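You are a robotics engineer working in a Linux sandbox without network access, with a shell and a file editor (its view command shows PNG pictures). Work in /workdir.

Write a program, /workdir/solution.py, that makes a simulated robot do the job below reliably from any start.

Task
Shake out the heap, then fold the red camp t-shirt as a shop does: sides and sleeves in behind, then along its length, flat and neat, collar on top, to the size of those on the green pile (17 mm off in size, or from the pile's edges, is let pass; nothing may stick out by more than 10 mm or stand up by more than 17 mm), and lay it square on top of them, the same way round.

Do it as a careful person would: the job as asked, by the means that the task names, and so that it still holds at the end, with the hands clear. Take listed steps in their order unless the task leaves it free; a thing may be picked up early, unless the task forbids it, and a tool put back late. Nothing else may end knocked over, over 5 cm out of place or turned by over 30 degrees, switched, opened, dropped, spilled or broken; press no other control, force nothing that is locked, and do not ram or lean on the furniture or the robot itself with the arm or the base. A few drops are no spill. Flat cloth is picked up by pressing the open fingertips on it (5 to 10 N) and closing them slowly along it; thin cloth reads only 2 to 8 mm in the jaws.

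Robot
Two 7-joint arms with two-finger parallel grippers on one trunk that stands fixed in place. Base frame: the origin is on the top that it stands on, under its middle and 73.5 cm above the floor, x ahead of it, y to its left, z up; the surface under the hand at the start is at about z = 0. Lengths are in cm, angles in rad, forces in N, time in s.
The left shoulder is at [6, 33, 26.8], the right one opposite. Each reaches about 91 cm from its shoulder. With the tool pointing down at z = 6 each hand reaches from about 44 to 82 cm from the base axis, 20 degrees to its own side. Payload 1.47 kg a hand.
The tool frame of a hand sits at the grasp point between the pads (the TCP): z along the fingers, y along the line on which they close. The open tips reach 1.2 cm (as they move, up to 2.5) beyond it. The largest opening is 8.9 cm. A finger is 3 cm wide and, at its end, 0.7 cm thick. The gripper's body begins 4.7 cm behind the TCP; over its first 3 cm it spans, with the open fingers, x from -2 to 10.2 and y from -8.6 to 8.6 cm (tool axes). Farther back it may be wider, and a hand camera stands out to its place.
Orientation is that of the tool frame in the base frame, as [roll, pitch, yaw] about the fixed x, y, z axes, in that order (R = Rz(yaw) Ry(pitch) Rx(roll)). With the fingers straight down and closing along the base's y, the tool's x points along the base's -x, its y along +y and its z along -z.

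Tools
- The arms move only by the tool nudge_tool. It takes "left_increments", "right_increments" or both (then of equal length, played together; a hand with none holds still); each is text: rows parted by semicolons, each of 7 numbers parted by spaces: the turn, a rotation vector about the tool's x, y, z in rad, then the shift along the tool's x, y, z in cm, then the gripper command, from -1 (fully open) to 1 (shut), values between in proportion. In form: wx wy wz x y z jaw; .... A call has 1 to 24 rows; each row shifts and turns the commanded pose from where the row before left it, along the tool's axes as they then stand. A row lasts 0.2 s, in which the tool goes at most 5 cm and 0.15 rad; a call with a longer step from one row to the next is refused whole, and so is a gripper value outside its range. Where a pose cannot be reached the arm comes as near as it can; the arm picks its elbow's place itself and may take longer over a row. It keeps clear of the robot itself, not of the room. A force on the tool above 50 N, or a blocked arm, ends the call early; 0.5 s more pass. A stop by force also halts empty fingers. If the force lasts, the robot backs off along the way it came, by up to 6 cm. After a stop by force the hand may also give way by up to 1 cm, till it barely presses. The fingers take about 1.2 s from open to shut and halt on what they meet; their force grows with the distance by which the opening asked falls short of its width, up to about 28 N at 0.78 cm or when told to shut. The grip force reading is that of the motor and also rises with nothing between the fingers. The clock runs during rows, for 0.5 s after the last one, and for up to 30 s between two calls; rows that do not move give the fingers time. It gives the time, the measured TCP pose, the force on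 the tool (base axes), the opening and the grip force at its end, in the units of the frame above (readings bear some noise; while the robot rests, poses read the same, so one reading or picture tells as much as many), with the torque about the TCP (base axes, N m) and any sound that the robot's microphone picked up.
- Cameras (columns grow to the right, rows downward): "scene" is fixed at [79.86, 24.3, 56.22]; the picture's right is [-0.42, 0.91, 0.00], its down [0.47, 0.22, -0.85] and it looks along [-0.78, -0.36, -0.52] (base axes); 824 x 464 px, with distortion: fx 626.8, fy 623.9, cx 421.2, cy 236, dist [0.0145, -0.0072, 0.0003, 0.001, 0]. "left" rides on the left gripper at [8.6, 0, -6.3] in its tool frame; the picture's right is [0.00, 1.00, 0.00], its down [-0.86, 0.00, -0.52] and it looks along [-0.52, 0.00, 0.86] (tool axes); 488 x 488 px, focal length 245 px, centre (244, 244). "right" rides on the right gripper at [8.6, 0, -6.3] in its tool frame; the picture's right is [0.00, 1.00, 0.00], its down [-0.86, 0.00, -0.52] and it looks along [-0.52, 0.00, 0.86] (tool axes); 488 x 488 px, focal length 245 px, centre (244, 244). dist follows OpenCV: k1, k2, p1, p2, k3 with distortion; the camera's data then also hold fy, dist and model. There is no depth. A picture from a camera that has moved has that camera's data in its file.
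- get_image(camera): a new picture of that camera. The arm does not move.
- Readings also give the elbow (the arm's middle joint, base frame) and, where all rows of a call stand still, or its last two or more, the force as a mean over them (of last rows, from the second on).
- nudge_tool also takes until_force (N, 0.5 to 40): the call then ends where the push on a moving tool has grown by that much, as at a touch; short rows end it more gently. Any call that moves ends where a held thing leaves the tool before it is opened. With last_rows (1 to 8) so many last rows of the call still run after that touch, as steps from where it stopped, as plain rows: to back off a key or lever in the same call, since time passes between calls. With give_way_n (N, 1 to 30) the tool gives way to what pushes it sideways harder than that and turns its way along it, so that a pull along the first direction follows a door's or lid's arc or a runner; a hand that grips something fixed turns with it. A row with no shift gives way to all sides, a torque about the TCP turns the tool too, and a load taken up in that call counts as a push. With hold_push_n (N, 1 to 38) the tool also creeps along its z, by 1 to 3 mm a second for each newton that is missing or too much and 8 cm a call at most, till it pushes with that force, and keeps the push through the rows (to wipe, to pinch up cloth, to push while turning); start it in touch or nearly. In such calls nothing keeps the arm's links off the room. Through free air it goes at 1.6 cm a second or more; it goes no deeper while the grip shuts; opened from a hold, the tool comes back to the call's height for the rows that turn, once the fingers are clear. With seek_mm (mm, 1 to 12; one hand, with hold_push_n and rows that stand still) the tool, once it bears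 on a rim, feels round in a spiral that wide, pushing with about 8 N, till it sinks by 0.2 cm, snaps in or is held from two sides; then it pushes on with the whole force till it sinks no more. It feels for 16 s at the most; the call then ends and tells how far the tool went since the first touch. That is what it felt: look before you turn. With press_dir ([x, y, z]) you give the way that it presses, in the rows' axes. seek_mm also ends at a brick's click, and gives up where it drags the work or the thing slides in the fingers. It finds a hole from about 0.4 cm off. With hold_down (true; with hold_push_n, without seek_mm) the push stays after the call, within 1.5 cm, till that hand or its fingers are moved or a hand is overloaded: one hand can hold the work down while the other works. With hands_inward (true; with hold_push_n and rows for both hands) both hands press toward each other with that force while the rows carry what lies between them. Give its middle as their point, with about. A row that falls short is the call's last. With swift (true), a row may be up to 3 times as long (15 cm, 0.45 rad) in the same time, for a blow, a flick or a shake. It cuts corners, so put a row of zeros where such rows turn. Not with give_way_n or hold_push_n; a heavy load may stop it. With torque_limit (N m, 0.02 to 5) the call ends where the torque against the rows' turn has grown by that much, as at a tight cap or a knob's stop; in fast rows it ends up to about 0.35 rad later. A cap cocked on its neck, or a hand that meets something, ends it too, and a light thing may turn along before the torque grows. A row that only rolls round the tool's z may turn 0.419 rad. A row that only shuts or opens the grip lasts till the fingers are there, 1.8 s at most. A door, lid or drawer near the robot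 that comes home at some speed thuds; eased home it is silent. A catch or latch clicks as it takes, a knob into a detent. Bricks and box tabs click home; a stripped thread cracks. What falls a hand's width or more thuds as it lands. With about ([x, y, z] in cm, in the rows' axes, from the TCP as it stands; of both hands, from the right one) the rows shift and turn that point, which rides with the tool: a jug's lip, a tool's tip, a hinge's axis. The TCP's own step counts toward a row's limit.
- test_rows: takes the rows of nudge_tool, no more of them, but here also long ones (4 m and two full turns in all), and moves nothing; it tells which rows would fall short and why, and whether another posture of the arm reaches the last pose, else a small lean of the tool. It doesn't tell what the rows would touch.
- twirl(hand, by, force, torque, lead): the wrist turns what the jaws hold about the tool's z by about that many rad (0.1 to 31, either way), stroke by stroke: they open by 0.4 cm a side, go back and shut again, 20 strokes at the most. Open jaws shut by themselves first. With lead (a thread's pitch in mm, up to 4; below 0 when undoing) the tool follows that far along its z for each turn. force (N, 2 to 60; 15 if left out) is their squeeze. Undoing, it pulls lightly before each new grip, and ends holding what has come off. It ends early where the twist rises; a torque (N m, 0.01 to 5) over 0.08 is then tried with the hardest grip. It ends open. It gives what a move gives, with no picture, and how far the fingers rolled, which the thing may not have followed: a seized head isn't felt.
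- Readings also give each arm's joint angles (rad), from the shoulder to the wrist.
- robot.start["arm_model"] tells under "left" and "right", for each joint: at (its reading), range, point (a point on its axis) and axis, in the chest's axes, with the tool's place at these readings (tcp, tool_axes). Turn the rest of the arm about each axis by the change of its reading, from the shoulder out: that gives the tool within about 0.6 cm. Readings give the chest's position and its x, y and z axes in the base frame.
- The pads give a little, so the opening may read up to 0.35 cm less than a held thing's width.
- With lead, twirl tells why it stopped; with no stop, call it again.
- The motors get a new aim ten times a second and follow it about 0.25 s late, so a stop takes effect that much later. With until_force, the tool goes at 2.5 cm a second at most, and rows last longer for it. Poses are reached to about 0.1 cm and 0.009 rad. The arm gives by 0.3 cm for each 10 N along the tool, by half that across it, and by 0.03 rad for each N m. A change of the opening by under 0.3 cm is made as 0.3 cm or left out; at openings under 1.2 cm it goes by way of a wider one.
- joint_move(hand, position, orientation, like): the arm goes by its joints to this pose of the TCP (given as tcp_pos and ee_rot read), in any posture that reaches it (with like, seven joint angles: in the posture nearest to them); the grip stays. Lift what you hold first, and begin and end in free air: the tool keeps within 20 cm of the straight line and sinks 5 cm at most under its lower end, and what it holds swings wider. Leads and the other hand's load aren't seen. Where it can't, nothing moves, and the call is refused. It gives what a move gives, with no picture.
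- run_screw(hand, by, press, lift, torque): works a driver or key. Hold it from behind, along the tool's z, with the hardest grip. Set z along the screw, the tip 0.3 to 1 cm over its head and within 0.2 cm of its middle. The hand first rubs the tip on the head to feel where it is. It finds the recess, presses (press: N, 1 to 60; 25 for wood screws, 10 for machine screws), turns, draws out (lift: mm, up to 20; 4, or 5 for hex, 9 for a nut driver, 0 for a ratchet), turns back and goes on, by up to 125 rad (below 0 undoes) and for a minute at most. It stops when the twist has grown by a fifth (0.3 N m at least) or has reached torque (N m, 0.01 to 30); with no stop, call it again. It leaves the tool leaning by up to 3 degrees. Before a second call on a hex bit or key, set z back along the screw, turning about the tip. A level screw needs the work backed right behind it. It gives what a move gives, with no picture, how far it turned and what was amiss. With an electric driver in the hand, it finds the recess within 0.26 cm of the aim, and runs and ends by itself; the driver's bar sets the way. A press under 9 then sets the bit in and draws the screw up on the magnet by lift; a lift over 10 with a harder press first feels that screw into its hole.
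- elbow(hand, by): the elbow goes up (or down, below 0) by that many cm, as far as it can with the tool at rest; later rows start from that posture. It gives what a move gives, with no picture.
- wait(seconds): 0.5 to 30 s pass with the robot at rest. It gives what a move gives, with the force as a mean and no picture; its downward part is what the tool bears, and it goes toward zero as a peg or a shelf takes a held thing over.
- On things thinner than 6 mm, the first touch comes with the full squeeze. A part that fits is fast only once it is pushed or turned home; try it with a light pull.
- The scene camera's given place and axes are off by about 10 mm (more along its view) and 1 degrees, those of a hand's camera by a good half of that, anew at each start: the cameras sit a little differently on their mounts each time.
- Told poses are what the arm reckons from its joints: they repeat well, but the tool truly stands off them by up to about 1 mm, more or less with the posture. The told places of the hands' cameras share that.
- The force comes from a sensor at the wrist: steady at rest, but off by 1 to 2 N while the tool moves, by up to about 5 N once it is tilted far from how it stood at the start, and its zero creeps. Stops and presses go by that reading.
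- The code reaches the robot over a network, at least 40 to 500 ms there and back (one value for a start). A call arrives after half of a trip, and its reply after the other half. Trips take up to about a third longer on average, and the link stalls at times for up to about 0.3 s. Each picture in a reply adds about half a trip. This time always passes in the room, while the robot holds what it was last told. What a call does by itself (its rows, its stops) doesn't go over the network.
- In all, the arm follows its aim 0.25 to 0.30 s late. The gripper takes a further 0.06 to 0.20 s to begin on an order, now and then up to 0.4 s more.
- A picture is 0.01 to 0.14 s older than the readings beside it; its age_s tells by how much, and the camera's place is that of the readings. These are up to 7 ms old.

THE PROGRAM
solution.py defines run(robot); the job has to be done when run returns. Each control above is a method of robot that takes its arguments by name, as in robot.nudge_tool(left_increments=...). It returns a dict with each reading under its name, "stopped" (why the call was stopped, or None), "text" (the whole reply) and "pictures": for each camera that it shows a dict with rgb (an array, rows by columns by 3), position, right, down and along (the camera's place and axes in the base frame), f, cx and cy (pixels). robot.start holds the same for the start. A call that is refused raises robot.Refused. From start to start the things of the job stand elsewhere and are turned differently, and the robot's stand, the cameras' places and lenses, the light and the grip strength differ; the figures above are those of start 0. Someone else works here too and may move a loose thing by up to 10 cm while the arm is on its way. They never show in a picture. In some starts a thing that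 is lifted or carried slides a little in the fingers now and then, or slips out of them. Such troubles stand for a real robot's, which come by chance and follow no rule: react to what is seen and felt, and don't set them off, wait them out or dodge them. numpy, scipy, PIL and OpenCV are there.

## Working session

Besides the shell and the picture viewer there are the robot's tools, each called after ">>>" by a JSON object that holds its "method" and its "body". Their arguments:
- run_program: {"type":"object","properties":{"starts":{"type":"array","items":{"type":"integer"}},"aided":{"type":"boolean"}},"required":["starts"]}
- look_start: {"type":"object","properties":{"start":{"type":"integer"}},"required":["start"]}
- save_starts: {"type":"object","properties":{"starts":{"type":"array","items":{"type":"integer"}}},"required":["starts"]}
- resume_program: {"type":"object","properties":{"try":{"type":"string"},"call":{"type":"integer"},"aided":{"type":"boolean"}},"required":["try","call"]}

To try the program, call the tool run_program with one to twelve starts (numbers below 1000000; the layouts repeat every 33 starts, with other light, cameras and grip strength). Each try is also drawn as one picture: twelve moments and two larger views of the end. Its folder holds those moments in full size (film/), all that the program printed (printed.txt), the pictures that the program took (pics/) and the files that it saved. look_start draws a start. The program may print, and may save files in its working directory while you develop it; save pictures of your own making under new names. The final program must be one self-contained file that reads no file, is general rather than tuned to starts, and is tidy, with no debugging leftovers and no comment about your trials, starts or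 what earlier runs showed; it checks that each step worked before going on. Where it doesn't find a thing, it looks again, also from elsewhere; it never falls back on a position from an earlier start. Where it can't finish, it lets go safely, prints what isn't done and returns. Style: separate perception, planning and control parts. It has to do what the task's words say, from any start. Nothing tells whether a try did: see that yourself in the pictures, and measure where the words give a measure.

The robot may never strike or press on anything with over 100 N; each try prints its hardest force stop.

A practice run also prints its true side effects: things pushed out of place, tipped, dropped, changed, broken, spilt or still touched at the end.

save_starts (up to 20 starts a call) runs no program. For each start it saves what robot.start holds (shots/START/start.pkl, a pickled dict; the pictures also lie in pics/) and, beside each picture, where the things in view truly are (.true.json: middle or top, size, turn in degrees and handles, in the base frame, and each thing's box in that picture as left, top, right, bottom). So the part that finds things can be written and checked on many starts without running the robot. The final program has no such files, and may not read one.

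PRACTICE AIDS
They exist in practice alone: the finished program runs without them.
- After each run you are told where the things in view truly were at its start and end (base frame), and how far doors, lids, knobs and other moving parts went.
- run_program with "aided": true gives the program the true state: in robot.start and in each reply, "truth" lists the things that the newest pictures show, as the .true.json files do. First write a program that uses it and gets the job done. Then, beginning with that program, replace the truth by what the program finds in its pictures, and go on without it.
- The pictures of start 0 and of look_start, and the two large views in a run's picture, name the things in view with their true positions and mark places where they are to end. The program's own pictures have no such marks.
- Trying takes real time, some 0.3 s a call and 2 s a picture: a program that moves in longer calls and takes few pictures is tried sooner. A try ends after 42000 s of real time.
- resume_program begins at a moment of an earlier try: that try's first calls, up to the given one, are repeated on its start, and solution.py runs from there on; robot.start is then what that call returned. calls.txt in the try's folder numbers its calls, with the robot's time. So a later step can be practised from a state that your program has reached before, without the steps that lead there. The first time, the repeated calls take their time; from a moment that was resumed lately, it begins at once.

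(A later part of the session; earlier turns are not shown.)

```bash
cd /workdir && cat src/d2_moves*
```

```text
# ---------------------------------------------------------------- planning: grips and paths

CORNER_HANG, HEM_HANG = 32.0, 40.0  # how far the shirt hangs down from two far corners, and from its hem
PACKET_HANG, SCOOP = 16.0, rad(22)  # the packet is gripped this far from its fold, with the fingers leaning in
UNHOOK = [(0.7, 0.3), (1.5, 0.8), (4.5, 0.8), (5.0, 5.0)]  # how the fingers come out from under the packet


@dataclass
class Pinch:
    """Where the open fingers press on the cloth, and how far the hand travels while they shut."""
    xy: np.ndarray
    travel: np.ndarray
    yaw: float
    gap: float
    lean: np.ndarray
    hover: float
    floor: float = 0.0

    def above(self, hand, z):
        return pose_at(hand, self.xy, self.floor + z, self.yaw, self.gap, self.lean)

    def footprint(self):
        return Box(self.xy, direction(self.yaw), self.gap + 1.4, 3.0).corners()

    def shut(self, hand):
        return self.above(hand, 0.3).shifted(self.travel[:2], gap=0.0)


def edge_pinch(edge, inward, yaw, inset, hover=0.6, scoop=0.0):
    """The inner finger holds the cloth down while the outer one sweeps its edge up against it."""
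    gap = inset + 1.5
    travel = np.array([*inward * (gap / 2 - 0.15), -0.3 * gap * math.sin(scoop)])
    return Pinch(edge + inward * (inset - gap / 2), travel, yaw, gap, inward * scoop, hover)


def corner_pinch(hand, corner, yaw, depth, floor=0.0):
    """Both fingers gather the cloth behind a corner; a leaning hand closes where they stand level."""
    tip, inward = corner
    xy = tip + inward * (2.0 + depth)
    if np.linalg.norm(reach_lean(hand, [*xy, floor], NO_LEAN)) > rad(4):
        yaw = near_angle(easy_yaw(hand, xy), yaw, math.pi)
    return Pinch(xy, np.zeros(3), yaw, 4.0, NO_LEAN, 1.2, floor)


@dataclass
class Move:
    """Pinches, and the legs that follow from the poses in which the hands then are."""
    pinches: dict
    path: Callable

    def overhead(self):
        return {hand: pinch.above(hand, CLEAR_HEIGHT) for hand, pinch in self.pinches.items()}

    def hover(self, z=0.0):
        return {hand: pinch.above(hand, pinch.hover + z) for hand, pinch in self.pinches.items()}

    def preview(self):
        held = {hand: pinch.shut(hand) for hand, pinch in self.pinches.items()}
        return [self.hover(), held] + self.path(held)

    def suits_wrists(self):
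        return all(abs(wrist_turn(hand, pose)) < 3.0 for leg in self.preview() for hand, pose in leg.items())


def arc(held, ends, rise, steps=10):
    """Legs over half an ellipse from the held poses to the end poses, as a fold needs them."""
    def pose(hand, share):
        start, end = held[hand], ends[hand]
        plain = start.blend(end, share)
        xy = start.xy + (end.xy - start.xy) * (1 - math.cos(math.pi * share)) / 2
        z = plain.tip[2] + rise * np.linalg.norm(end.xy - start.xy) / 2 * math.sin(math.pi * share)
        return pose_at(hand, xy, z, plain.yaw, 0.0, plain.lean)

    return [{hand: pose(hand, (i + 1) / steps) for hand in held} for i in range(steps)]


def line_yaws(places, site):
    """Yaws that close across the line between two places and keep the wrists in range on to the site."""
    line = heading(places[LEFT] - places[RIGHT])
    turn = near_angle(heading(perp(site.ahead)) - line, 0.0, 2 * math.pi)
    return {hand: near_angle(line, (easy_yaw(hand, xy) + easy_yaw(hand, site.at(SIDE[hand] * 16, 6)) - turn) / 2, math.pi)
            for hand, xy in places.items()}


def line_poses(site, held, width, along, z):
    """Both hands on a line across the site, turned along with the cloth that they hold."""
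    across = heading(perp(site.ahead))
    turn = near_angle(across - heading(held[LEFT].xy - held[RIGHT].xy), 0.0, 2 * math.pi)
    poses = {}
    for hand in HANDS:
        yaw, easy = near_angle(across, held[hand].yaw + turn, math.pi), easy_yaw(hand, site.at(SIDE[hand] * 18, 12))
        poses[hand] = pose_at(hand, site.at(SIDE[hand] * width / 2, along), z,
                              yaw if abs(yaw - easy) < 2.3 else near_angle(yaw, easy, math.pi))
    return poses


def hoist(site, hang):
    """The path that lifts what two hands hold until it hangs free over the site."""
    def path(held):
        width = np.linalg.norm(held[LEFT].xy - held[RIGHT].xy)
        return [{hand: moved(hand, pose, z=7) for hand, pose in held.items()},
                line_poses(site, held, width, 22, hang + 9)]

    return path


def lay_legs(site, held, width, hang):
    """Legs that lay the hanging cloth down toward the robot and draw it a little, to smooth it."""
    return [line_poses(site, held, width - less, along, z)
            for less, along, z in [(0.8, hang + 4, hang + 3), (0.8, hang, hang - 2), (0.8, 4, 3), (1.8, 0, 0.8)]]


def sweep_off(way):
    """How opening fingers leave an edge that they have laid down: how far out and how far up."""
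    return [(-0.6, 0.0), (way, 0.0), (way + 1, 3.0)]


def retreats(hand, pose, way, steps):
    """Ways for an opening hand to leave the cloth by the given steps; the later ones need less room."""
    for share in (1.0, 0.6, 0.3, 0.0):
        yield [{hand: moved(hand, pose, share * out * way, up, gap=2.0)} for out, up in steps]


def corner_lifts(corners, site, hang, depth):
    """Ways to take two corners and hang the shirt from them."""
    corners = dict(zip(HANDS, sorted(corners, key=lambda corner: -site.local(corner[0])[0])))
    yaws = line_yaws({hand: tip for hand, (tip, _) in corners.items()}, site)
    for turn in (0.0, 0.8, -0.8):
        yield Move({hand: corner_pinch(hand, corners[hand], yaws[hand] + turn * SIDE[hand], depth) for hand in HANDS},
                   hoist(site, hang))


def hem_lifts(cloth, hem, site, depth):
    """Ways to take the hem beside its corners and hang the shirt from it."""
    edges = {}
    for hand in HANDS:
        out = perp(hem.ahead) * SIDE[hand] * np.sign(hem.ahead @ site.ahead)
        edges[hand] = cloth.edge(cloth.edge(hem.at(0, 2), out) - 1.8 * out, -hem.ahead)
    yaws = line_yaws(edges, site)
    for flipped in ((), (RIGHT,), (LEFT,)):
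        turned = {hand: yaw - (hand in flipped) * math.copysign(math.pi, yaw - easy_yaw(hand, edges[hand]))
                  for hand, yaw in yaws.items()}
        yield Move({hand: edge_pinch(edges[hand], hem.ahead, turned[hand], 3.0 + depth) for hand in HANDS},
                   hoist(site, HEM_HANG))


def bundle_lays(corner, site, depth, floor):
    """Ways for the right hand to take a corner, to lift it clear and to trail the shirt across the site."""
    easy = (easy_yaw(RIGHT, corner[0]) + easy_yaw(RIGHT, site.at(0, 14))) / 2
    for turn in (0.0, 0.8, -0.8):
        def path(held):
            yaw = near_angle(heading(perp(site.ahead)), (held[RIGHT].yaw + 2 * easy) / 3, math.pi)
            return [{RIGHT: moved(RIGHT, held[RIGHT], z=14)}, {RIGHT: pose_at(RIGHT, site.at(8, 15), 56, yaw)}]

        yaw = near_angle(heading(corner[1]) + turn, easy, math.pi)
        yield Move({RIGHT: corner_pinch(RIGHT, corner, yaw, depth, floor)}, path)


def trail_legs(site, yaw):
    return [{RIGHT: pose_at(RIGHT, site.at(across, 16), z, yaw)} for across, z in [(30, 52), (-20, 5), (-28, 2)]]


def put_down_legs(hand, pose, site):
    """Legs that bring whatever one hand still holds back onto the table."""
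    yaw = easy_yaw(hand, site.at(0, 15))
    return [{hand: moved(hand, pose, z=max(0.0, 30 - pose.tip[2]))}] + [
        {hand: pose_at(hand, site.at(SIDE[hand] * across, 15), z, yaw)} for across, z in [(-8, 54), (14, 3)]]


def tip_lifts(corner, holding, site, depth):
    """Ways for the left hand to take the far tip of what the right one holds, and to hang the shirt from both."""
    yaw = line_yaws({LEFT: corner[0], RIGHT: holding.xy}, site)[LEFT]
    for turn in (0.0, 0.8, -0.8):
        yield Move({LEFT: corner_pinch(LEFT, corner, yaw + turn, depth)},
                   lambda held: hoist(site, CORNER_HANG)({**held, RIGHT: holding}))


def sleeve_pulls(cloth, spread, depth):
    """Ways to draw both sleeves out to where they belong."""
    frame = spread.frame()

    def path(held):
        goals = {hand: spread.at(SIDE[hand] * 22.6, 30.6) for hand in HANDS}
        return [{hand: pose_at(hand, pose.xy + share * (goals[hand] - pose.xy), z, pose.yaw) for hand, pose in held.items()}
                for share, z in [(0.35, 2.2), (1.0, 0.9)]]

    for camera in (frame.ahead, -frame.ahead):
        pinches = {}
        for hand in HANDS:
            out = frame.outward(hand)
            edge = cloth.edge(sleeve_tip(cloth, spread, hand) - 1.5 * frame.ahead, out, 0.8)
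            inset = np.clip(abs(frame.local(edge)[0]) - HALF_WIDTH, 1.7, 2.2)
            pinches[hand] = edge_pinch(edge, -out, camera_yaw(hand, edge, camera), inset + depth)
        yield Move(pinches, path)


def side_folds(cloth, spread, side, half_width, depth):
    """Ways to fold one side and its sleeve over the back, the best one first."""
    frame = spread.frame()
    out, line = frame.outward(side), frame.at(SIDE[side] * half_width, 0)
    hem = cloth.edge(spread.at(SIDE[side] * HALF_WIDTH, 3.0), out)
    sleeve = cloth.edge(spread.at(SIDE[side] * SLEEVE_TIP[0], SLEEVE_TIP[1] - 0.7), out, 0.8)
    for tilt in (1.0, 0.5, 0.0):
        for at_sleeve in (side, other(side)):
            # edge, inset, and at the end: height, slack and lean
            parts = {other(at_sleeve): (hem, 1.8, 1.6, -0.5, rad(30) * tilt),
                     at_sleeve: (sleeve, 2.2, 1.9, -0.8, rad(15) * tilt)}

            def path(held, parts=parts):
                ends = {hand: Pose(np.array([*(held[hand].xy + out * (2 * (line - held[hand].xy) @ out + slack)), z]),
                                   held[hand].yaw, out * lean, 0.0)
                        for hand, (_, _, z, slack, lean) in parts.items()}
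                return arc(held, ends, 0.7)

            yield Move({hand: edge_pinch(edge, -out, camera_yaw(hand, edge, frame.ahead), inset + depth)
                        for hand, (edge, inset, *_) in parts.items()}, path)


def end_pinches(cloth, strip, end, inset):
    """Ways to pinch the two corners of the strip's collar end (1) or hem end (-1)."""
    way = end * strip.ahead
    for cameras in ((LEFT, RIGHT), (RIGHT, RIGHT), (LEFT, LEFT)):
        pinches = {}
        for hand, camera in zip(HANDS, cameras):
            out = strip.outward(hand)
            edge = cloth.edge(cloth.edge(strip.at(0, end * (strip.length / 2 - 5)), out) - 1.8 * out, way, 0.5)
            pinches[hand] = edge_pinch(edge, -way, camera_yaw(hand, edge, strip.outward(camera)), inset, hover=1.2)
        yield pinches


def strip_draws(cloth, strip, way, depth):
    """Ways to draw the strip in by its hem, so that its shoulders come onto the table."""
    hem = strip.at(0, -strip.length / 2)
    for pinches, aside in product(end_pinches(cloth, strip, -1, 2.6 + depth), (0.0, 0.5, 1.0)):
        shift = -way * strip.ahead - [0, np.clip(hem[1], -way, way) * aside]
        yield Move(pinches, lambda held, shift=shift: [{hand: moved(hand, pose, shift, 0.5) for hand, pose in held.items()}])


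def length_folds(cloth, strip, length, depth):
    """Ways to fold the collar end over the hem so that the packet has the given length."""
    ahead, hem = strip.ahead, strip.at(0, -strip.length / 2)
    overshoot = 2 * length - strip.length + 3.6
    least = next(draw for draw in range(40) if (hem + draw * ahead)[0] > 22)
    for pinches, draw, tilt in product(end_pinches(cloth, strip, 1, 3.0 + depth), least + np.array([0, 4, 8]), (20, 10)):
        def path(held, draw=draw, tilt=tilt):
            held = {hand: moved(hand, pose, ahead * draw, 1.0 if draw else 0.0) for hand, pose in held.items()}
            ends = {}
            for hand, pose in held.items():
                across, along = strip.local(pose.xy - ahead * draw)
                end = strip.at(across, draw - along - overshoot)
                ends[hand] = Pose(np.array([*end, 1.6]), pose.yaw, ahead * rad(tilt), 0.0)
            return [held] + arc(held, ends, 0.85, 14)

        yield Move(pinches, path)


def carry_poses(frame, packet, held, along, z, pitch, roll):
    """The hands as they gripped the packet, were it at frame and shifted along it; their wrists stay apart."""
    turn = near_angle(heading(frame.ahead) - heading(packet.ahead), 0.0, 2 * math.pi)
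    lean, poses = frame.ahead * pitch + perp(frame.ahead) * roll, {}
    for hand in (LEFT, RIGHT):
        wanted = lean - frame.outward(hand) * SCOOP
        xy = frame.at(*(packet.local(held[hand].xy) + [0, along]))
        poses[hand] = pose_at(hand, xy, z, held[hand].yaw + turn, 0.0, wanted)
        lean = lean + poses[hand].lean - wanted
    return poses


def packet_lifts(cloth, packet, depth):
    """Ways to scoop up the packet by its sides, near the collar, and to let it hang."""
    def path(held):
        return [carry_poses(packet, packet, held, along, z, 0, 0) for along, z in
                [(5, 8), (PACKET_HANG - 3, PACKET_HANG - 1), (PACKET_HANG - 3, PACKET_HANG + 10)]]

    for pitch in (0, -8, 8):
        pinches = {}
        for hand in HANDS:
            out = packet.outward(hand)
            edge = cloth.edge(packet.at(0, packet.length / 2 - PACKET_HANG), out)
            pinch = edge_pinch(edge, -out, camera_yaw(hand, edge, packet.ahead), 3.1 + depth, 1.5, SCOOP)
            pinches[hand] = replace(pinch, lean=pinch.lean + packet.ahead * rad(pitch))
        yield Move(pinches, path)


def stackings(packet, held, pile):
    """Paths that lay the hanging packet on the pile, from its fold on; held is where it was gripped."""
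    for pitch in (0, -15, 15, -30):
        for roll in (0, -15, 15):
            yield [carry_poses(pile, packet, held, along, PILE_TOP + z, rad(pitch), rad(roll)) for along, z in
                   [(PACKET_HANG - 0.5, PACKET_HANG + 4), (PACKET_HANG - 0.5, PACKET_HANG + 1), (1.3, 5.4), (-0.7, 1.3)]]


def pat_places(pile):
    """Where the stacked shirt is patted flat, from the chest outward."""
    return [pile.at(across * way, along) for along, way in [(-2.0, 1), (-7.3, -1), (3.5, 1), (9.0, -1)]
            for across in (-6.3, 0.0, 6.3)]


def pat_poses(hand, pile, places):
    """A hand's poses level with the pile's top; a leaning hand is turned so that its fingertips stand level."""
    easy = easy_yaw(hand, pile.centre)
    upright = all(not reach_lean(hand, [*xy, PILE_TOP], NO_LEAN).any() for xy in places)
    yaw = near_angle(heading(pile.ahead), easy, math.pi)
    return [pose_at(hand, xy, PILE_TOP, yaw if upright else easy_yaw(hand, xy), 3.0) for xy in places]
```

```bash
cd /workdir && cat src/e_control*
```

```text
# ---------------------------------------------------------------- control

WIDEST = 8.9


class Arms:
    """Moves the hands through poses and notices stops and poses that were not reached."""

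    def __init__(self, robot):
        self.robot, self.reply = robot, robot.start
        self.asked = {hand: self.gap(hand) if self.gap(hand) > 1.5 else 0.0 for hand in HANDS}

    def gap(self, hand):
        return self.reply[hand + "_finger_gap"]

    def force(self, hand):
        return np.array(self.reply[hand + "_wrist_force"], float)

    def pose(self, hand):
        """The measured pose, with the opening that was last asked for."""
        axes = Rotation.from_euler("xyz", self.reply[hand + "_ee_rot"]).as_matrix()
        tip = np.array(self.reply[hand + "_tcp_pos"], float) + FINGER * axes[:, 2]
        lean = unit(axes[:2, 2]) * math.acos(min(1.0, -axes[2, 2]))
        wound = easy_yaw(hand, tip) + SIDE[hand] * self.reply[hand + "_joint angles"][6]
        yaw = near_angle(heading(-(leaning(lean).T @ axes)[:2, 0]), wound, 2 * math.pi)
        return Pose(tip, yaw, lean, self.asked[hand])

    def poses(self, hands):
        return {hand: self.pose(hand) for hand in hands}

    def track(self, legs, step, turn):
        """Each hand's poses, row by row. A leg maps hands to poses and may name its least "rows"."""
        track = {hand: [self.pose(hand)] for hand in HANDS if any(hand in leg for leg in legs)}
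        for leg in legs:
            spans = {hand: (poses[-1], leg.get(hand, poses[-1])) for hand, poses in track.items()}
            rows = max([leg.get("rows", 1)] + [a.rows_to(b, step, turn) for a, b in spans.values()])
            for hand, (a, b) in spans.items():
                track[hand] += [a.blend(b, (i + 1) / rows) for i in range(rows)]
        return track

    @staticmethod
    def increments(track, first, last):
        def row(a, b):
            axes = a.axes()
            numbers = [*Rotation.from_matrix(axes.T @ b.axes()).as_rotvec(), *(axes.T @ (b.tcp() - a.tcp())),
                       np.clip(1 - 2 * b.gap / WIDEST, -1, 1)]
            return " ".join(f"{number:.5f}" for number in numbers)

        return {hand + "_increments": ";".join(map(row, poses[first:last], poses[first + 1:last + 1]))
                for hand, poses in track.items()}

    def can_reach(self, legs):
        track = self.track([{hand: leg[hand] for hand in HANDS if hand in leg} for leg in legs], 200.0, 1.6)
        reply = self.robot.test_rows(**self.increments(track, 0, 24))
        return not any("fall short" in key for key in reply)

    def move(self, legs, step=4.6, turn=0.14, slack=1.5, **options):
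        """Runs the legs; returns False where until_force ended them."""
        track = self.track(legs, step, turn)
        count = len(next(iter(track.values()))) - 1
        share = math.ceil(count / math.ceil(count / 24))
        for first in range(0, count, share):
            last = min(first + share, count)
            try:
                self.reply = self.robot.nudge_tool(**self.increments(track, first, last), **options)
            except self.robot.Refused as refusal:
                raise Setback(str(refusal)) from refusal
            self.asked.update({hand: poses[last].gap for hand, poses in track.items()})
            if self.reply["stopped"]:
                if "until_force" in options and "left the tool" not in self.reply["stopped"]:
                    return False
                raise Setback(self.reply["stopped"])
            for hand, poses in track.items():
                if np.linalg.norm(self.pose(hand).tip - poses[last].tip) > slack:
                    raise Setback(f"the {hand} hand did not reach its place")
        return True

    def swing(self, hand, pose):
        """Takes a hand to a pose by the joints, elbow up, unless the arm finds no way."""
        try:
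            self.reply = self.robot.joint_move(hand=hand, position=pose.tcp().tolist(), like=posture(hand, pose),
                                               orientation=Rotation.from_matrix(pose.axes()).as_euler("xyz").tolist())
        except self.robot.Refused:
            return
        if self.reply["stopped"]:
            raise Setback(self.reply["stopped"])

    def raise_elbows(self):
        for hand in HANDS:
            if abs(self.reply[hand + "_joint angles"][2]) > 0.8:
                with suppress(self.robot.Refused):
                    self.reply = self.robot.elbow(hand=hand, by=25)

    def picture(self, hand):
        return self.robot.get_image(camera=hand)["pictures"][hand]


class Hands(Arms):
    """The gestures with cloth: pinching, carrying, shaking, stretching and letting go."""

    def shut(self):
        return [hand for hand in HANDS if self.asked[hand] == 0]

    def empty(self):
        return [hand for hand in self.shut() if self.gap(hand) < 0.12]

    def travel(self, leg):
        """Takes the free hands up and on to the given poses, or else aside; tells whether they got there."""
        free = self.poses(hand for hand in HANDS if hand not in self.shut())
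        low = {hand: moved(hand, pose, z=CLEAR_HEIGHT - pose.tip[2])
               for hand, pose in free.items() if pose.tip[2] < CLEAR_HEIGHT - 2}
        if low:
            self.move([low], slack=math.inf)
        goals = {hand: leg.get(hand) or parked(hand) for hand in sorted(free, key=lambda hand: (hand in leg, -free[hand].tip[2]))}

        def away():
            return {hand: pose for hand, pose in goals.items() if self.pose(hand).rows_to(pose, 1.5, 0.1) > 1}

        for _ in range(2):
            for hand, pose in away().items():
                self.swing(hand, pose)
        if away() and self.can_reach([away()]):
            self.move([away()], slack=math.inf)
            self.raise_elbows()
        return not any(hand in leg for hand in away())

    def first_reachable(self, paths):
        for legs in paths:
            if self.can_reach(legs):
                return legs
        raise Setback("the arms do not reach")

    def take(self, moves):
        """Pinches the cloth for the first move that is within reach, and gives that move's path."""
        for move in moves:
            if move.suits_wrists() and self.travel(move.overhead()) and self.can_reach(move.preview()):
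                break
        else:
            raise Setback("the arms do not reach")
        self.move([move.hover(3.5), {"rows": 3, **move.hover()}])
        if any(self.force(hand)[2] > 6 for hand in move.pinches):
            raise Setback("a finger has met something hard")
        now = self.poses(move.pinches)
        shut = {hand: replace(pose, tip=pose.tip + move.pinches[hand].travel, gap=0.0) for hand, pose in now.items()}
        self.move([{"rows": 5, **now}, {"rows": 6, **shut}, {"rows": 1}], hold_push_n=7, slack=math.inf)
        held = self.poses(move.pinches)
        if self.empty() or any(self.gap(hand) > 1.6 for hand in held):
            self.open(held)
            raise Miss("the fingers did not get hold of the cloth")
        return move.path(held)

    def carry(self, legs, **options):
        finished = self.move(legs, **{"slack": 4.0, **options})
        if self.empty():
            raise Setback("the shirt slipped out of the fingers")
        return finished

    def shake(self, stroke):
        up = self.poses(self.shut())
        down = {hand: moved(hand, pose, z=-stroke) for hand, pose in up.items()}
        self.carry([down, {"rows": 1}, up, {"rows": 1}] * 2, step=14.0, turn=0.4, swift=True)

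    def width(self):
        return float(np.linalg.norm(self.pose(LEFT).xy - self.pose(RIGHT).xy))

    def stretch(self, widest):
        """Parts the hands until the cloth between them is just taut, or to the given width."""
        across, slack_forces = unit(self.pose(LEFT).xy - self.pose(RIGHT).xy), self.force(RIGHT) - self.force(LEFT)
        for _ in range(4):
            pull = (self.force(RIGHT) - self.force(LEFT) - slack_forces)[:2] @ across / 2
            spare = (widest - self.width()) / 2
            if pull > 0.8 or spare < 0.2:
                break
            self.carry([{hand: moved(hand, pose, SIDE[hand] * spare * across) for hand, pose in self.poses(HANDS).items()}],
                       step=0.4, until_force=1.8)
        return self.width()

    def open(self, hands):
        """Opens the fingers where they are and lifts them off."""
        now = self.poses(hands)
        self.move([{"rows": 3, **{hand: pose.shifted(z=0.2, gap=3.0) for hand, pose in now.items()}},
                   {hand: moved(hand, pose, z=3.0, gap=3.0) for hand, pose in now.items()}], step=1.6, slack=math.inf)

    def pat(self, hand, pose):
        """Presses the fingertips lightly on a place; tells whether it was within reach."""
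        above, near = ({hand: moved(hand, pose, z=z)} for z in (5.0, 2.4))
        if self.pose(hand).tip[2] > CLEAR_HEIGHT - 2:
            self.travel({hand: moved(hand, pose, z=CLEAR_HEIGHT - pose.tip[2])})
        if not self.can_reach([above, {hand: pose}]):
            return False
        self.move([above, near], step=3.0)
        self.move([{hand: pose.shifted(z=-0.3)}], step=0.5, until_force=9)
        self.move([above], step=3.0)
        return True

    def release(self, ways, steps):
        """Opens the fingers a little and takes them off the cloth, each hand its own way."""
        legs = [{"rows": 3}] + [{} for _ in steps[1:]]
        for hand, way in ways.items():
            options = list(retreats(hand, self.pose(hand), way, steps))
            for leg, part in zip(legs, next(filter(self.can_reach, options), options[-1])):
                leg.update(part)
        self.move(legs, step=1.6, slack=math.inf)
```

```bash
cd /workdir && cat src/f_job*
```

```text
# ---------------------------------------------------------------- the job

ATTEMPTS = 14
RIM = 0.45  # a folded shirt's rounded edges reach this far beyond what is seen of its top, and its collar three times as far


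class Job:
    """The steps of the job. Each begins with a look that checks what the step before has left."""

    def __init__(self, robot):
        self.hands = Hands(robot)
        self.mounts = self.table = self.room = self.airing = self.folding = self.spread = self.view = None
        self.places = {}
        self.leeway = 1.0

    # looking

    def survey(self):
        pictures = []
        for leg in SURVEY:
            self.hands.travel(leg)
            pictures += [(hand, self.hands.picture(hand)) for hand in HANDS]
        self.mounts = calibrate(pictures)
        views = [View(hand, picture, self.mounts[hand]) for hand, picture in pictures]
        self.table = find_table(views)
        for colour in ("red", "green"):
            found = filter(None, (find_cloth(view, 4.0, colour, grow(self.table, 3)) for view in views))
            best = max(found, key=lambda cloth: (cloth.whole, area(cloth.mask)), default=None)
            self.places[colour] = best.middle() if best else np.array(LOOKOUTS[0], float)

    def look(self, xy, height, turn):
        hand = LEFT if xy[1] > 14 or RIGHT in self.hands.shut() else RIGHT
        self.hands.travel({hand: view_pose((*xy, height), SIDE[hand] * math.pi + turn)})
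        self.view = View(hand, self.hands.picture(hand), self.mounts[hand])
        return self.view

    def seek(self, colour, z, height, turn=0.0):
        """Finds a shirt from straight above, where it was last or else from other places."""
        for xy in [self.places[colour]] + LOOKOUTS:
            cloth = find_cloth(self.look(xy, height, turn), z, colour, grow(self.table, 6))
            for _ in range(2):
                if cloth and not (cloth.whole and np.linalg.norm(cloth.middle() - xy) < height / 7):
                    xy = cloth.middle()
                    cloth = find_cloth(self.look(xy, height, turn), z, colour, grow(self.table, 6))
            if cloth:
                self.places[colour] = np.asarray(xy, float)
                return cloth
        raise Lost(f"no {colour} cloth is to be seen on the table")

    def shirt(self, site, z, height=58.0):
        return self.seek("red", z, height, heading(site.ahead))

    def locate_pile(self):
        for turn in (0.0, 0.6, -0.6):
            cloth = self.seek("green", PILE_TOP - 0.6, 50.0, turn)
            if cloth.whole and 280 < area(cloth.mask) < 520 and area(cloth.printed) > 25:
                box = cloth.folded_box()
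                pile = Box(box.at(0, -RIM), box.ahead, box.width + 2 * RIM, box.length + 3 * RIM)
                if not self.room or pile.size_error(self.room.pile) < 1.2:
                    self.room = Room(self.table, pile)
                    return
        raise Setback("the top of the green pile is not in full view")

    def flat_shirt(self, sides=HANDS):
        """The shirt as it lies on its front at the folding site, and how much of its outline is in place."""
        cloth = self.shirt(self.folding, 0.5)
        share = 0.0
        hem = self.spread.frame() if self.spread else find_hem(cloth, -self.folding.ahead)
        if cloth.shows_front():
            raise Setback("the shirt lies on its back")
        if hem:
            self.spread, share = fit_spread(cloth, hem, self.table, sides)
        return cloth, share

    def demand(self, what, error, limit):
        """Asks for neatness; after each refusal the next folding is judged a little more mildly."""
        print(f"{what}: {error:.1f} cm off")
        if error > limit * self.leeway:
            self.leeway += 0.15
            raise Setback(f"{what} is not neat enough")

    # opening out

    def take(self, moves):
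        return self.hands.take(filter(self.room.spares_pile, moves))

    def persist(self, step, *arguments):
        """Repeats a step whose pinch has missed, each time deeper into the cloth."""
        for depth in (0.0, 0.5, 1.0):
            try:
                return step(*arguments, depth)
            except Miss:
                continue
        raise Setback("the fingers do not get hold of the cloth")

    def trail(self, depth):
        """Lifts the shirt by its leftmost tip, shakes it and trails it, which swaps its sides.

        Tells whether once is enough: that tip was a true corner, and the sides were not known to be right.
        """
        cloth = self.shirt(self.airing, 1.0)
        corner, floor = self.room.first_grip(cloth, self.airing)
        enough = area(cloth.mask) > 750 and not self.spread
        self.hands.carry(self.take(bundle_lays(corner, self.airing, depth, floor)))
        self.places["red"], self.spread = self.airing.at(-4, 15), None
        self.hands.shake(12.0)
        self.hands.carry(trail_legs(self.airing, self.hands.pose(RIGHT).yaw), slack=10.0)
        return enough

    def take_far_tip(self, depth):
        holding = self.hands.pose(RIGHT)
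        view = self.look(self.airing.at(10, 15), 50.0, heading(self.airing.ahead))
        cloth = find_cloth(view, 0.6, "red", grow(self.table, 6))
        if not cloth:
            raise Setback("the shirt has not come along")
        corner = cloth.corner(lambda points: np.linalg.norm(points - holding.xy, axis=1))
        self.hands.carry(self.take(tip_lifts(corner, holding, self.airing, depth)))

    def take_sleeves(self, depth):
        """The draped shirt's farthest tip is a sleeve; of its near corners the other sleeve is the farther from it."""
        cloth = self.shirt(self.airing, 0.6)
        far = cloth.corner(lambda points: self.airing.local(points)[:, 1] + 0.3 * np.abs(self.airing.local(points)[:, 0]))
        ends = [cloth.corner(lambda points: points @ (self.airing.outward(hand) - 0.5 * self.airing.ahead)) for hand in HANDS]
        near = max(ends, key=lambda end: np.linalg.norm(end[0] - far[0]))
        self.hands.carry(self.take(corner_lifts([far, near], self.airing, CORNER_HANG, depth)))

    def take_hem(self, depth):
        cloth = self.shirt(self.airing, 0.6)
        hem = find_hem(cloth, self.airing.ahead)
        if not hem:
            raise Setback("the hem does not lie free")
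        self.hands.carry(self.take(hem_lifts(cloth, hem, self.folding, depth)))

    def drape(self, site, widest, hang):
        """Stretches and shakes the shirt that hangs from both hands, and lays it down toward the robot."""
        width = self.hands.stretch(widest)
        self.hands.shake(7.0)
        self.hands.raise_elbows()
        self.hands.carry(lay_legs(site, self.hands.poses(HANDS), width, hang), step=3.6, slack=6.0)
        self.hands.release({hand: -site.ahead for hand in HANDS}, sweep_off(3.2))
        self.places["red"], self.spread = site.at(0, hang / 2), None

    def open_out(self):
        """From any state to one in which the hem lies free on the far side."""
        if not self.persist(self.trail):
            self.hands.release({RIGHT: self.airing.outward(RIGHT)}, sweep_off(2.0))
            self.persist(self.trail)
        self.persist(self.take_far_tip)
        self.drape(self.airing, 47.0, CORNER_HANG)
        cloth = self.shirt(self.airing, 0.6)
        if not find_hem(cloth, self.airing.ahead):
            if cloth.shows_front():
                raise Setback("the shirt would come to lie on its back")
            if area(cloth.mask) < 650:
                raise Setback("the shirt has not come open")
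            self.persist(self.take_sleeves)
            self.drape(self.airing, 47.0, CORNER_HANG)

    def pull_sleeves(self, depth):
        cloth, _ = self.flat_shirt()
        self.hands.carry(self.take(sleeve_pulls(cloth, self.spread, depth)), step=1.2)
        self.hands.release({hand: self.spread.frame().outward(hand) for hand in HANDS}, sweep_off(3.0))

    def smooth_out(self):
        """Draws the sleeves out where need be; tells whether the shirt then lies flat."""
        for least_cover in (0.93, 0.86, 0.8):
            cloth, share = self.flat_shirt()
            if share < 0.8:
                return False
            cover, length = sleeve_cover(cloth, self.spread), np.linalg.norm(self.spread.axes[1])
            print(f"laid out: {share:.2f} of the outline is in place, sleeves {cover:.2f}, length {length:.3f}")
            if length < 0.995:
                return False
            if cover > least_cover:
                return True
            if least_cover > 0.8:
                self.persist(self.pull_sleeves)
        return False

    def lay_flat(self):
        self.persist(self.take_hem)
        self.drape(self.folding, 28.8, HEM_HANG)
        if not self.smooth_out():
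            raise Setback("the shirt does not lie flat")

    # folding

    def fold_side(self, side, depth):
        half = self.room.pile.width / 2
        cloth, _ = self.flat_shirt(HANDS if side == RIGHT else [LEFT])
        if side == LEFT:
            self.demand("the first side", side_error(cloth, self.spread.frame(), RIGHT, half), 1.5)
        self.hands.carry(self.take(side_folds(cloth, self.spread, side, half, depth)), step=3.5)
        self.hands.release({hand: -self.spread.frame().outward(side) for hand in HANDS}, sweep_off(2.2))

    def strip(self):
        cloth = self.shirt(self.folding, 0.8)
        strip = find_strip(cloth, self.spread.frame().ahead)
        self.demand("the width", abs(strip.width - self.room.pile.width), 1.8)
        return cloth, strip

    def draw_in(self, depth):
        """Where the shoulders hang over the table's edge, draws the strip back."""
        cloth, strip = self.strip()
        hem = strip.at(0, -strip.length / 2)
        shoulders = np.array([hem + (LENGTH - 2) * strip.ahead + 7.5 * strip.outward(hand) for hand in HANDS])
        overhang = -sample(self.room.to_edge, shoulders).min()
        if overhang > 1.0:
            self.hands.carry(self.take(strip_draws(cloth, strip, overhang + 1.0, depth)), step=1.5)
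            self.hands.release({hand: -strip.ahead for hand in HANDS}, sweep_off(2.0))

    def fold_length(self, depth):
        cloth, strip = self.strip()
        self.hands.carry(self.take(length_folds(cloth, strip, self.room.pile.length, depth)), step=3.5)
        self.places["red"] = (self.hands.pose(LEFT).xy + self.hands.pose(RIGHT).xy) / 2 + 8 * strip.ahead
        self.hands.release({hand: -strip.ahead for hand in HANDS}, sweep_off(4.0))

    def packet(self, z):
        cloth = self.seek("red", z, 40.5 + z)
        if not cloth.shows_front():
            raise Setback("the shirt's front is not on top")
        packet = cloth.folded_box()
        self.demand("the size", packet.size_error(self.room.pile), 1.6)
        self.demand("an edge", cloth.jut(packet), 1.0)
        return cloth, packet

    def stack(self, depth):
        self.locate_pile()
        cloth, packet = self.packet(1.8)
        lift = self.take(packet_lifts(cloth, packet, depth))
        held, pile = self.hands.poses(HANDS), self.room.pile
        self.hands.carry(lift, step=3.5)
        legs = self.hands.first_reachable(stackings(packet, held, pile))
        self.places["red"] = pile.centre
        self.hands.carry(legs[:2], step=3.0)
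        self.hands.raise_elbows()
        self.hands.carry(legs[2:], step=2.0)
        self.hands.release({hand: pile.outward(hand) for hand in HANDS}, UNHOOK)

    def flatten(self):
        pile = self.room.pile
        places = pat_places(pile)
        for hand in sorted(HANDS, key=lambda hand: abs(np.linalg.norm(pile.centre - SHOULDER[hand]) - 45)):
            places = [pose.xy for pose in pat_poses(hand, pile, places) if not self.hands.pat(hand, pose)]

    def inspect(self):
        packet, pile = self.packet(PILE_TOP + 1.8)[1], self.room.pile
        if find_cloth(self.view, PILE_TOP, "green", grow(self.table, 6)):
            raise Setback("the shirt does not cover the pile")
        self.demand("the place on the pile", np.abs(pile.local(packet.corners()) - pile.local(pile.corners())).max(), 1.6)

    # the whole

    def attempt(self):
        if not self.room:
            self.locate_pile()
        self.airing = self.room.airing_site()
        self.open_out()
        with suppress(Setback):
            self.locate_pile()
        self.folding = self.room.folding_site()
        self.lay_flat()
        for side in (RIGHT, LEFT):
            self.persist(self.fold_side, side)
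        self.persist(self.draw_in)
        self.persist(self.fold_length)
        self.persist(self.stack)
        self.inspect()
        with suppress(Setback):
            self.flatten()
        self.inspect()

    def put_down(self):
        """Lays down what the hands still hold and takes them clear."""
        holding = [hand for hand in self.hands.shut() if hand not in self.hands.empty()]
        carrier = next((hand for hand in holding[::-1] if self.hands.pose(hand).tip[2] > 14), None)
        for _ in range(3):
            try:
                others = [hand for hand in self.hands.shut() if hand != carrier]
                if others:
                    self.hands.open(others)
                self.hands.travel({})
                if carrier in self.hands.shut():
                    self.hands.move(put_down_legs(carrier, self.hands.pose(carrier), self.airing), slack=math.inf)
                    self.hands.open([carrier])
                    self.places["red"] = self.airing.at(0, 15)
                return self.hands.travel({})
            except Setback as setback:
                print("While letting go:", setback)


def run(robot):
    job = Job(robot)
    try:
        job.survey()
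        for _ in range(ATTEMPTS):
            try:
                job.attempt()
            except Setback as setback:
                print("Starting again:", setback)
                job.put_down()
            else:
                job.put_down()
                print("The red shirt lies folded on the green pile.")
                return
        print("Not done: the red shirt does not lie neatly folded on the green pile.")
    except (Lost, Setback) as trouble:
        job.put_down()
        print(f"Not done, the shirt is not folded and stacked: {trouble}.")
```

```bash
cd /workdir && cat src/b_maps* src/c_things*
```

```text
# ---------------------------------------------------------------- perception: maps

CELL = 0.2
ORIGIN = np.array([-6.0, -76.0])
MAP_SHAPE = (450, 760)
GRID = ORIGIN + CELL * np.moveaxis(np.indices(MAP_SHAPE), 0, -1)
CLEAR_ROWS = 282  # below this row a hand camera sees its own fingers
RED, GREEN, PALE = 0.5, -0.18, 0.33  # limits of View.tint and View.pallor


def to_cell(xy):
    """Column and row of a place on the map."""
    return ((np.asarray(xy) - ORIGIN) / CELL)[..., ::-1]


def to_place(cell):
    return np.asarray(cell, float)[..., ::-1] * CELL + ORIGIN


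def sample(image, xy, outside=0.0):
    cell = to_cell(xy)
    return ndimage.map_coordinates(image, [cell[..., 1], cell[..., 0]], output=float, order=1, cval=outside)


def blur(image, cm):
    return cv2.GaussianBlur(image.astype(np.float32), (0, 0), cm / CELL)


def disc(cm):
    size = 2 * round(cm / CELL) + 1
    return cv2.getStructuringElement(cv2.MORPH_ELLIPSE, (size, size))


def grow(mask, cm):
    return cv2.dilate(mask.astype(np.uint8), disc(cm)) > 0


def shrink(mask, cm):
    return cv2.erode(mask.astype(np.uint8), disc(cm)) > 0


def largest_patch(mask):
    count, labels, stats, _ = cv2.connectedComponentsWithStats(mask.astype(np.uint8))
    return labels == 1 + np.argmax(stats[1:, cv2.CC_STAT_AREA]) if count > 1 else mask


def hull(mask):
    filled = np.zeros(mask.shape, np.uint8)
    if mask.any():
        cv2.fillConvexPoly(filled, cv2.convexHull(cv2.findNonZero(mask.astype(np.uint8))), 1)
    return filled > 0


def area(mask):
    return float(np.count_nonzero(mask)) * CELL ** 2


def clearance(mask):
    """Distance to the mask's outline: positive inside, negative outside."""
    inside = cv2.distanceTransform(mask.astype(np.uint8), cv2.DIST_L2, 5)
    outside = cv2.distanceTransform((~mask).astype(np.uint8), cv2.DIST_L2, 5)
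    return np.clip(CELL * np.where(mask, inside - 0.5, 0.5 - outside), -100, 100)


def distance_map(xy):
    return np.linalg.norm(GRID - xy, axis=-1)


def outline(mask):
    contours, _ = cv2.findContours(mask.astype(np.uint8), cv2.RETR_EXTERNAL, cv2.CHAIN_APPROX_NONE)
    return to_place(max(contours, key=len)[:, 0])


class View:
    """A hand camera's picture; mount is the camera's turn and shift from its told place."""

    def __init__(self, hand, picture, mount):
        self.hand, self.picture, self.rgb = hand, picture, np.asarray(picture["rgb"])
        told = np.array([picture["right"], picture["down"], picture["along"]], float).T
        self.axes = told @ Rotation.from_rotvec(mount[:3]).as_matrix()
        self.eye = np.array(picture["position"], float) + told @ mount[3:]
        self.centre = np.array([picture["cx"], picture["cy"]]) - 0.5
        self.focal = picture["f"]

    def pixel(self, xy, z):
        local = (xy - self.eye[:2]) @ self.axes[:2] + (z - self.eye[2]) * self.axes[2]
        return self.centre + self.focal * local[..., :2] / np.maximum(local[..., 2:], 1e-3)

    def place(self, pixel, z):
        ray = (pixel - self.centre) / self.focal @ self.axes[:, :2].T + self.axes[:, 2]
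        return self.eye[:2] + ray[..., :2] * (z - self.eye[2]) / ray[..., 2:]

    def from_above(self, image, z):
        """The image as a map of the plane at height z, and where that plane is in sight."""
        pixel = self.pixel(GRID, z).astype(np.float32)
        seen = (pixel > 1).all(-1) & (pixel < [image.shape[1] - 2, CLEAR_ROWS]).all(-1)
        pixel = np.clip(pixel, -5, 5000)
        return cv2.remap(image, pixel, None, cv2.INTER_LINEAR, borderMode=cv2.BORDER_REPLICATE), seen

    def log_colour(self):
        return np.log(cv2.GaussianBlur(self.rgb.astype(np.float32), (0, 0), 0.6) + 6)

    def tint(self):
        """Positive on red and negative on green; wood, greys and shadows lie near zero."""
        colour = self.log_colour()
        tint = colour[..., 0] + colour[..., 2] - 2 * colour[..., 1]
        return tint - np.median(tint[:CLEAR_ROWS])

    def pallor(self):
        """Positive on white print, near or below zero on wood and on red cloth."""
        colour = self.log_colour()
        pallor = colour[..., 2] - colour[..., 0]
        return pallor - np.median(pallor[:CLEAR_ROWS])

    def grain(self):
        """The fine texture of the table's plane with even contrast, and where it is seen."""
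        grey, seen = self.from_above(self.log_colour()[..., :2].mean(-1), 0.0)
        tint, _ = self.from_above(self.tint(), 0.0)
        fine = blur(grey, 0.2) - blur(grey, 1.0)
        cloth = grow(shrink((tint > RED) | (tint < GREEN), 1.0), 2.0)
        return fine / np.sqrt(blur(fine ** 2, 2.0) + 2e-5), seen & ~cloth


def grain_matches(first, second, reach):
    """Places at which two grain maps show the same wood: both places and a weight matrix."""
    (a, seen_a), (b, seen_b) = first, second
    half, search = 20, round(reach / CELL)
    room = half + search
    usable = ndimage.minimum_filter(seen_a & seen_b, 2 * half + 1)
    usable[:room] = usable[-room:] = usable[:, :room] = usable[:, -room:] = False
    for row, col in np.argwhere(usable[::half, ::half]) * half:
        score = cv2.matchTemplate(b[row - room:row + room + 1, col - room:col + room + 1],
                                  a[row - half:row + half + 1, col - half:col + half + 1], cv2.TM_CCOEFF_NORMED)
        i, j = np.unravel_index(np.argmax(score), score.shape)
        if score[i, j] < 0.7 or not (0 < i < 2 * search and 0 < j < 2 * search):
            continue
        s = score[i - 1:i + 2, j - 1:j + 2]
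        mixed = (s[0, 2] + s[2, 0] - s[0, 0] - s[2, 2]) / 4
        sharpness = np.array([[2 * s[1, 1] - s[0, 1] - s[2, 1], mixed], [mixed, 2 * s[1, 1] - s[1, 0] - s[1, 2]]])
        values, vectors = np.linalg.eigh(sharpness)
        if values[0] > 1e-3:
            peak = np.linalg.solve(sharpness, [(s[2, 1] - s[0, 1]) / 2, (s[1, 2] - s[1, 0]) / 2])
            place = GRID[row, col]
            yield place, place + CELL * (np.array([i, j]) - search + np.clip(peak, -1, 1)), \
                vectors * np.sqrt(np.minimum(values / 0.1, 1)) @ vectors.T


def calibrate(pictures):
    """The mounts of both hand cameras that make the table's grain agree in all (hand, picture)."""
    spread = np.tile([0.012] * 3 + [0.6] * 3, 2)
    guess = np.zeros(12)

    def mounts_of(x):
        return dict(zip(HANDS, (x * spread).reshape(2, 6)))

    def views_of(x):
        return [View(hand, picture, mounts_of(x)[hand]) for hand, picture in pictures]

    for reach in (3.0, 1.0):
        views = views_of(guess)
        grains = [view.grain() for view in views]
        links = []
        for i in range(len(views)):
            for j in range(i):
                found = list(grain_matches(grains[i], grains[j], reach))
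                if found:
                    a, b, weight = (np.array(column) for column in zip(*found))
                    links.append((i, j, views[i].pixel(a, 0.0), views[j].pixel(b, 0.0), weight))

        def misfit(x):
            now = views_of(x)
            gaps = [np.einsum("nij,nj->ni", weight, now[i].place(a, 0.0) - now[j].place(b, 0.0)).ravel()
                    for i, j, a, b, weight in links]
            return np.concatenate(gaps + [0.1 * x])

        for tolerance in (0.1 * reach, 0.04):
            guess = least_squares(misfit, guess, loss="cauchy", f_scale=tolerance).x
    return mounts_of(guess)


def find_table(views):
    """Mask of the table top: the rectangle within which views from different places agree."""
    grains = [view.grain() for view in views]
    total, count = np.zeros(MAP_SHAPE), np.zeros(MAP_SHAPE)
    for i, (a, seen_a) in enumerate(grains):
        for b, seen_b in grains[:i]:
            both = seen_a & seen_b
            total += both * blur(a * b, 1.0) / np.sqrt(blur(a * a, 1.0) * blur(b * b, 1.0) + 1e-3)
            count += both
    agreement = total / np.maximum(count, 1)
    vote = np.where(count > 0, np.clip(agreement - 0.42, -0.3, 0.3), -0.01)
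    for view in views:
        tint, seen = view.from_above(view.tint(), 3.0)
        for cloth in (tint > RED, tint < GREEN):
            vote[grow(largest_patch(shrink(cloth & seen, 1.0)), 4.0) & (vote < 0)] = 0.0
    mean = sum(grain * seen for grain, seen in grains) / np.maximum(sum(seen for _, seen in grains), 1)
    slope_x, slope_y = np.gradient(mean)
    turn = np.angle((((slope_x + 1j * slope_y) ** 2)[agreement > 0.6]).sum()) / 2
    axes = np.array([direction(turn), perp(direction(turn))])
    steps = np.arange(-100, 100, 0.5)
    votes = sample(vote, np.stack(np.meshgrid(steps, steps, indexing="ij"), -1) @ axes)
    spans = [slice(0, len(steps)), slice(0, len(steps))]
    spans[1] = best_span(np.maximum(votes, -0.02).sum(0))
    for _ in range(3):
        spans[0] = best_span(votes[:, spans[1]].sum(1))
        spans[1] = best_span(votes[spans[0]].sum(0))
    along = GRID @ axes.T
    low, high = np.array([[steps[s.start], steps[s.stop - 1]] for s in spans]).T
    return ((along > low + 0.7) & (along < high - 0.7)).all(-1)


def best_span(values):
    """The slice of values with the greatest sum."""
    sums = np.concatenate([[0], np.cumsum(values)])
    stop = int(np.argmax(sums - np.minimum.accumulate(sums)))
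    return slice(int(np.argmin(sums[:stop + 1])), max(stop, 1))


# ---------------------------------------------------------------- perception: pile and shirt

PILE_TOP = 5.1

# The outline of the flat shirt: across from its middle, and along from the hem.
HALF_WIDTH, LENGTH = 15.6, 42.0
SLEEVE_TIP = np.array([24.8, 32.0])
OUTLINE = dense(mirrored([[HALF_WIDTH, 0.0], [HALF_WIDTH, 26.0], [19.2, 24.4], SLEEVE_TIP, [13.4, 38.1],
                          [5.3, 41.1], [4.5, LENGTH], [1.8, 41.1]]))


@dataclass
class Frame:
    """A place on the map with a direction; across counts to the left of ahead."""
    centre: np.ndarray
    ahead: np.ndarray

    def outward(self, hand):
        return SIDE[hand] * perp(self.ahead)

    def at(self, across, along):
        return self.centre + across * perp(self.ahead) + along * self.ahead

    def local(self, xy):
        return (xy - self.centre) @ np.array([perp(self.ahead), self.ahead]).T


@dataclass
class Box(Frame):
    width: float
    length: float

    def mask(self):
        return (np.abs(self.local(GRID)) < np.array([self.width, self.length]) / 2).all(-1)

    def corners(self):
        return np.array([self.at(a * self.width / 2, b * self.length / 2) for a, b in product((1, -1), repeat=2)])

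    def size_error(self, model):
        return max(abs(self.width - model.width), abs(self.length - model.length))


@dataclass
class Cloth:
    """A shirt on the map: all of it, its white print, and whether the picture holds all of it."""
    mask: np.ndarray
    printed: np.ndarray
    whole: bool

    def middle(self):
        return GRID[self.mask].mean(0)

    def shows_front(self):
        return area(self.printed) > 9.0

    def edge(self, point, outward, band=1.2):
        """The outermost place of the cloth on the line through a point."""
        offsets = GRID[self.mask] - point
        offsets = offsets[np.abs(offsets @ perp(outward)) < band]
        if not len(offsets):
            raise Setback("the shirt is not where it should be")
        return point + outward * (np.percentile(offsets @ outward, 99) + 0.2)

    def corner(self, merit):
        """The outline's point that is best in merit and sharpness, and the way into the cloth."""
        points, kernel = outline(self.mask), disc(3.5).astype(np.float32)
        bluntness = sample(cv2.filter2D(self.mask.astype(np.float32), -1, kernel / kernel.sum()), points)
        tip = points[np.argmax(merit(points) - 20 * bluntness)]
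        return tip, unit(GRID[self.mask & (distance_map(tip) < 4)].mean(0) - tip)

    def box(self, ahead, play):
        """The tightest box round the cloth that points within play of the given way."""
        points = GRID[self.mask][::3]

        def box_for(turn, trim):
            axes = np.array([perp(direction(turn)), direction(turn)])
            low, high = np.percentile(points @ axes.T, [trim, 100 - trim], axis=0)
            return Box((low + high) / 2 @ axes, axes[1], *(high - low) * 100 / (100 - 2 * trim))

        turns = heading(ahead) + np.arange(-play, play + 1e-6, rad(0.5))
        sizes = [box.width * box.length for box in (box_for(turn, 2.0) for turn in turns)]
        return box_for(turns[np.argmin(ndimage.gaussian_filter1d(sizes, 3))], 0.4)

    def straight_edges(self, box):
        """A folded shirt's right side, left side and fold in its box, each as places (along it, outward)."""
        across, along = box.local(outline(self.mask)).T
        sides, end = np.abs(along) < box.length / 2 - 3, np.abs(across) < box.width / 2 - 2.5
        edges = [(sides & (across < 0), -along, -across), (sides & (across > 0), along, across),
                 (end & (along > 0), -across, along)]
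        if any(part.sum() < 10 for part, _, _ in edges):
            raise Setback("the folded shirt has no straight edges")
        return [(run[part], out[part]) for part, run, out in edges]

    def folded_box(self):
        """The box of a folded shirt; ahead runs from the collar to the fold, where the print lies."""
        box = self.box(GRID[self.printed].mean(0) - self.middle(), rad(30))
        skew = np.mean([np.polyfit(run, out, 1)[0] for run, out in self.straight_edges(box)])
        return self.box(direction(heading(box.ahead) + skew), 0.0)

    def jut(self, box):
        """How far anything sticks out beyond a folded shirt's straight edges."""
        return max(np.percentile(out, 99) - np.median(out) for _, out in self.straight_edges(box))


def emblems(pale, dyed):
    """The broad pale patches that the dyed cloth surrounds for the most part."""
    patches = grow(shrink(pale, 0.6), 1.0)
    count, labels = cv2.connectedComponents(patches.astype(np.uint8))
    rims = np.where(ndimage.binary_fill_holes(pale & patches) | patches, 0, ndimage.maximum_filter(labels, 7))
    shares = np.bincount(rims.ravel(), dyed.ravel(), count) / np.maximum(np.bincount(rims.ravel(), minlength=count), 1)
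    return patches & (shares > 0.5)[labels]


def find_cloth(view, z, colour, within):
    """The largest patch of red or green cloth, taken to lie at height z; None where there is none."""
    tint, seen = view.from_above(view.tint(), z)
    pallor, _ = view.from_above(view.pallor(), z)
    dyed = (tint > RED if colour == "red" else tint < GREEN) & seen & within
    dyed &= largest_patch(grow(shrink(dyed, 0.4), 1.0))
    pale = (pallor > PALE) & seen & ~dyed
    mask = ndimage.binary_fill_holes(dyed | (grow(pale, 0.4) & grow(emblems(pale, dyed), 4.0) & hull(dyed)))
    mask = largest_patch(shrink(grow(mask, 0.4), 0.4))
    if area(mask) < 60:
        return None
    return Cloth(mask, pale & shrink(mask, 0.6), not (grow(mask, 0.6) & ~seen).any())


def find_hem(cloth, outward):
    """The hem's middle and the way into the body, where the cloth ends in a hem on the given side."""
    a, b = (cloth.corner(lambda points: points @ (outward + side * perp(outward)))[0] for side in (1, -1))
    inward, width = perp(unit(b - a)), np.linalg.norm(b - a)
    hem = Frame((a + b) / 2, -np.sign(inward @ outward) * inward)
    across, along = hem.local(outline(cloth.mask)).T
    rim = along[(np.abs(across) < width / 2 - 4) & (along < 12)]
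    cuts = [across[np.abs(along - depth) < 0.3] for depth in (4, 11, 18)]
    if not (24 < width < 35 and len(rim) and all(len(cut) for cut in cuts)):
        return None
    tube = all(26 < np.ptp(cut) < 34 and abs(cut.max() + cut.min()) < 10 for cut in cuts)
    return hem if tube and np.ptp(rim) < 2.0 else None


@dataclass
class Spread:
    """The spread shirt: the middle of its hem, and the steps for 1 cm across and along it."""
    hem: np.ndarray
    axes: np.ndarray

    def at(self, across, along):
        return self.hem + np.array([across, along]) @ self.axes

    def frame(self):
        return Frame(self.hem, unit(self.axes[1]))


def fit_spread(cloth, hem, table, sides=HANDS):
    """Lays the flat shirt's outline on the cloth; also gives the share of the body's outline that fits."""
    depth = clearance(cloth.mask)

    def spread_of(x):
        along = direction(x[2])
        return Spread(x[:2], np.array([(1 + x[3]) * perp(along) + x[5] * along, (1 + x[4]) * along]))

    def misfit(x):
        spread = spread_of(x)
        return np.concatenate([sample(depth, spread.hem + points @ spread.axes, -20.0), 12 * x[3:]])

    guess = np.array([*hem.centre, heading(hem.ahead), 0, 0, 0])
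    unfolded = np.any([SIDE[side] * OUTLINE[:, 0] > -7 for side in sides], axis=0)
    points = OUTLINE[unfolded & (sample(table, hem.centre + OUTLINE @ spread_of(guess).axes) > 0.5)]
    for tolerance in (2.0, 0.7, 0.3):
        guess = least_squares(misfit, guess, loss="cauchy", f_scale=tolerance, x_scale=[1, 1] + [0.05] * 4).x
    body = (points[:, 1] < 22) | (np.abs(points[:, 0]) < 9)
    return spread_of(guess), float(np.mean(np.abs(misfit(guess)[:-3][body]) < 1.0))


def sleeve_tip(cloth, spread, side):
    frame = spread.frame()
    way = frame.outward(side) + 0.3 * frame.ahead
    return cloth.corner(lambda points: 1.5 * points @ way - 50 * (frame.local(points)[:, 1] < 22))[0]


def sleeve_cover(cloth, spread):
    """How much of its place the less spread sleeve covers, between 0 and 1."""
    corners = np.array([[HALF_WIDTH, 26.5], [19.0, 25.2], SLEEVE_TIP - [0.6, 0.2], [HALF_WIDTH, 36.2]])
    inside = np.vstack([dense(corners.mean(0) + (corners - corners.mean(0)) * share, 0.5) for share in (1.0, 0.8, 0.6)])
    return min(sample(cloth.mask, spread.hem + inside * [side, 1] @ spread.axes).mean() for side in (1, -1))


def find_strip(cloth, ahead):
    """The box of the shirt with its sides folded in, on the line through the middles of its two ends."""
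    box = cloth.box(ahead, rad(20))
    hem, shoulders = (sum(cloth.edge(box.at(0, along), box.outward(hand), 2.5) for hand in HANDS) / 2
                      for along in (4 - box.length / 2, box.length / 2 - 8))
    axis = unit(shoulders - hem)
    box = cloth.box(axis, 0.0)
    return replace(box, centre=hem + axis * ((box.centre - hem) @ axis))


def side_error(cloth, frame, side, half_width):
    """How far a folded side's edge strays from its line."""
    line = [frame.at(SIDE[side] * half_width, along) for along in np.arange(2.0, 35.0, 2.0)]
    return max(abs((cloth.edge(point, frame.outward(side)) - point) @ frame.outward(side)) for point in line)
```

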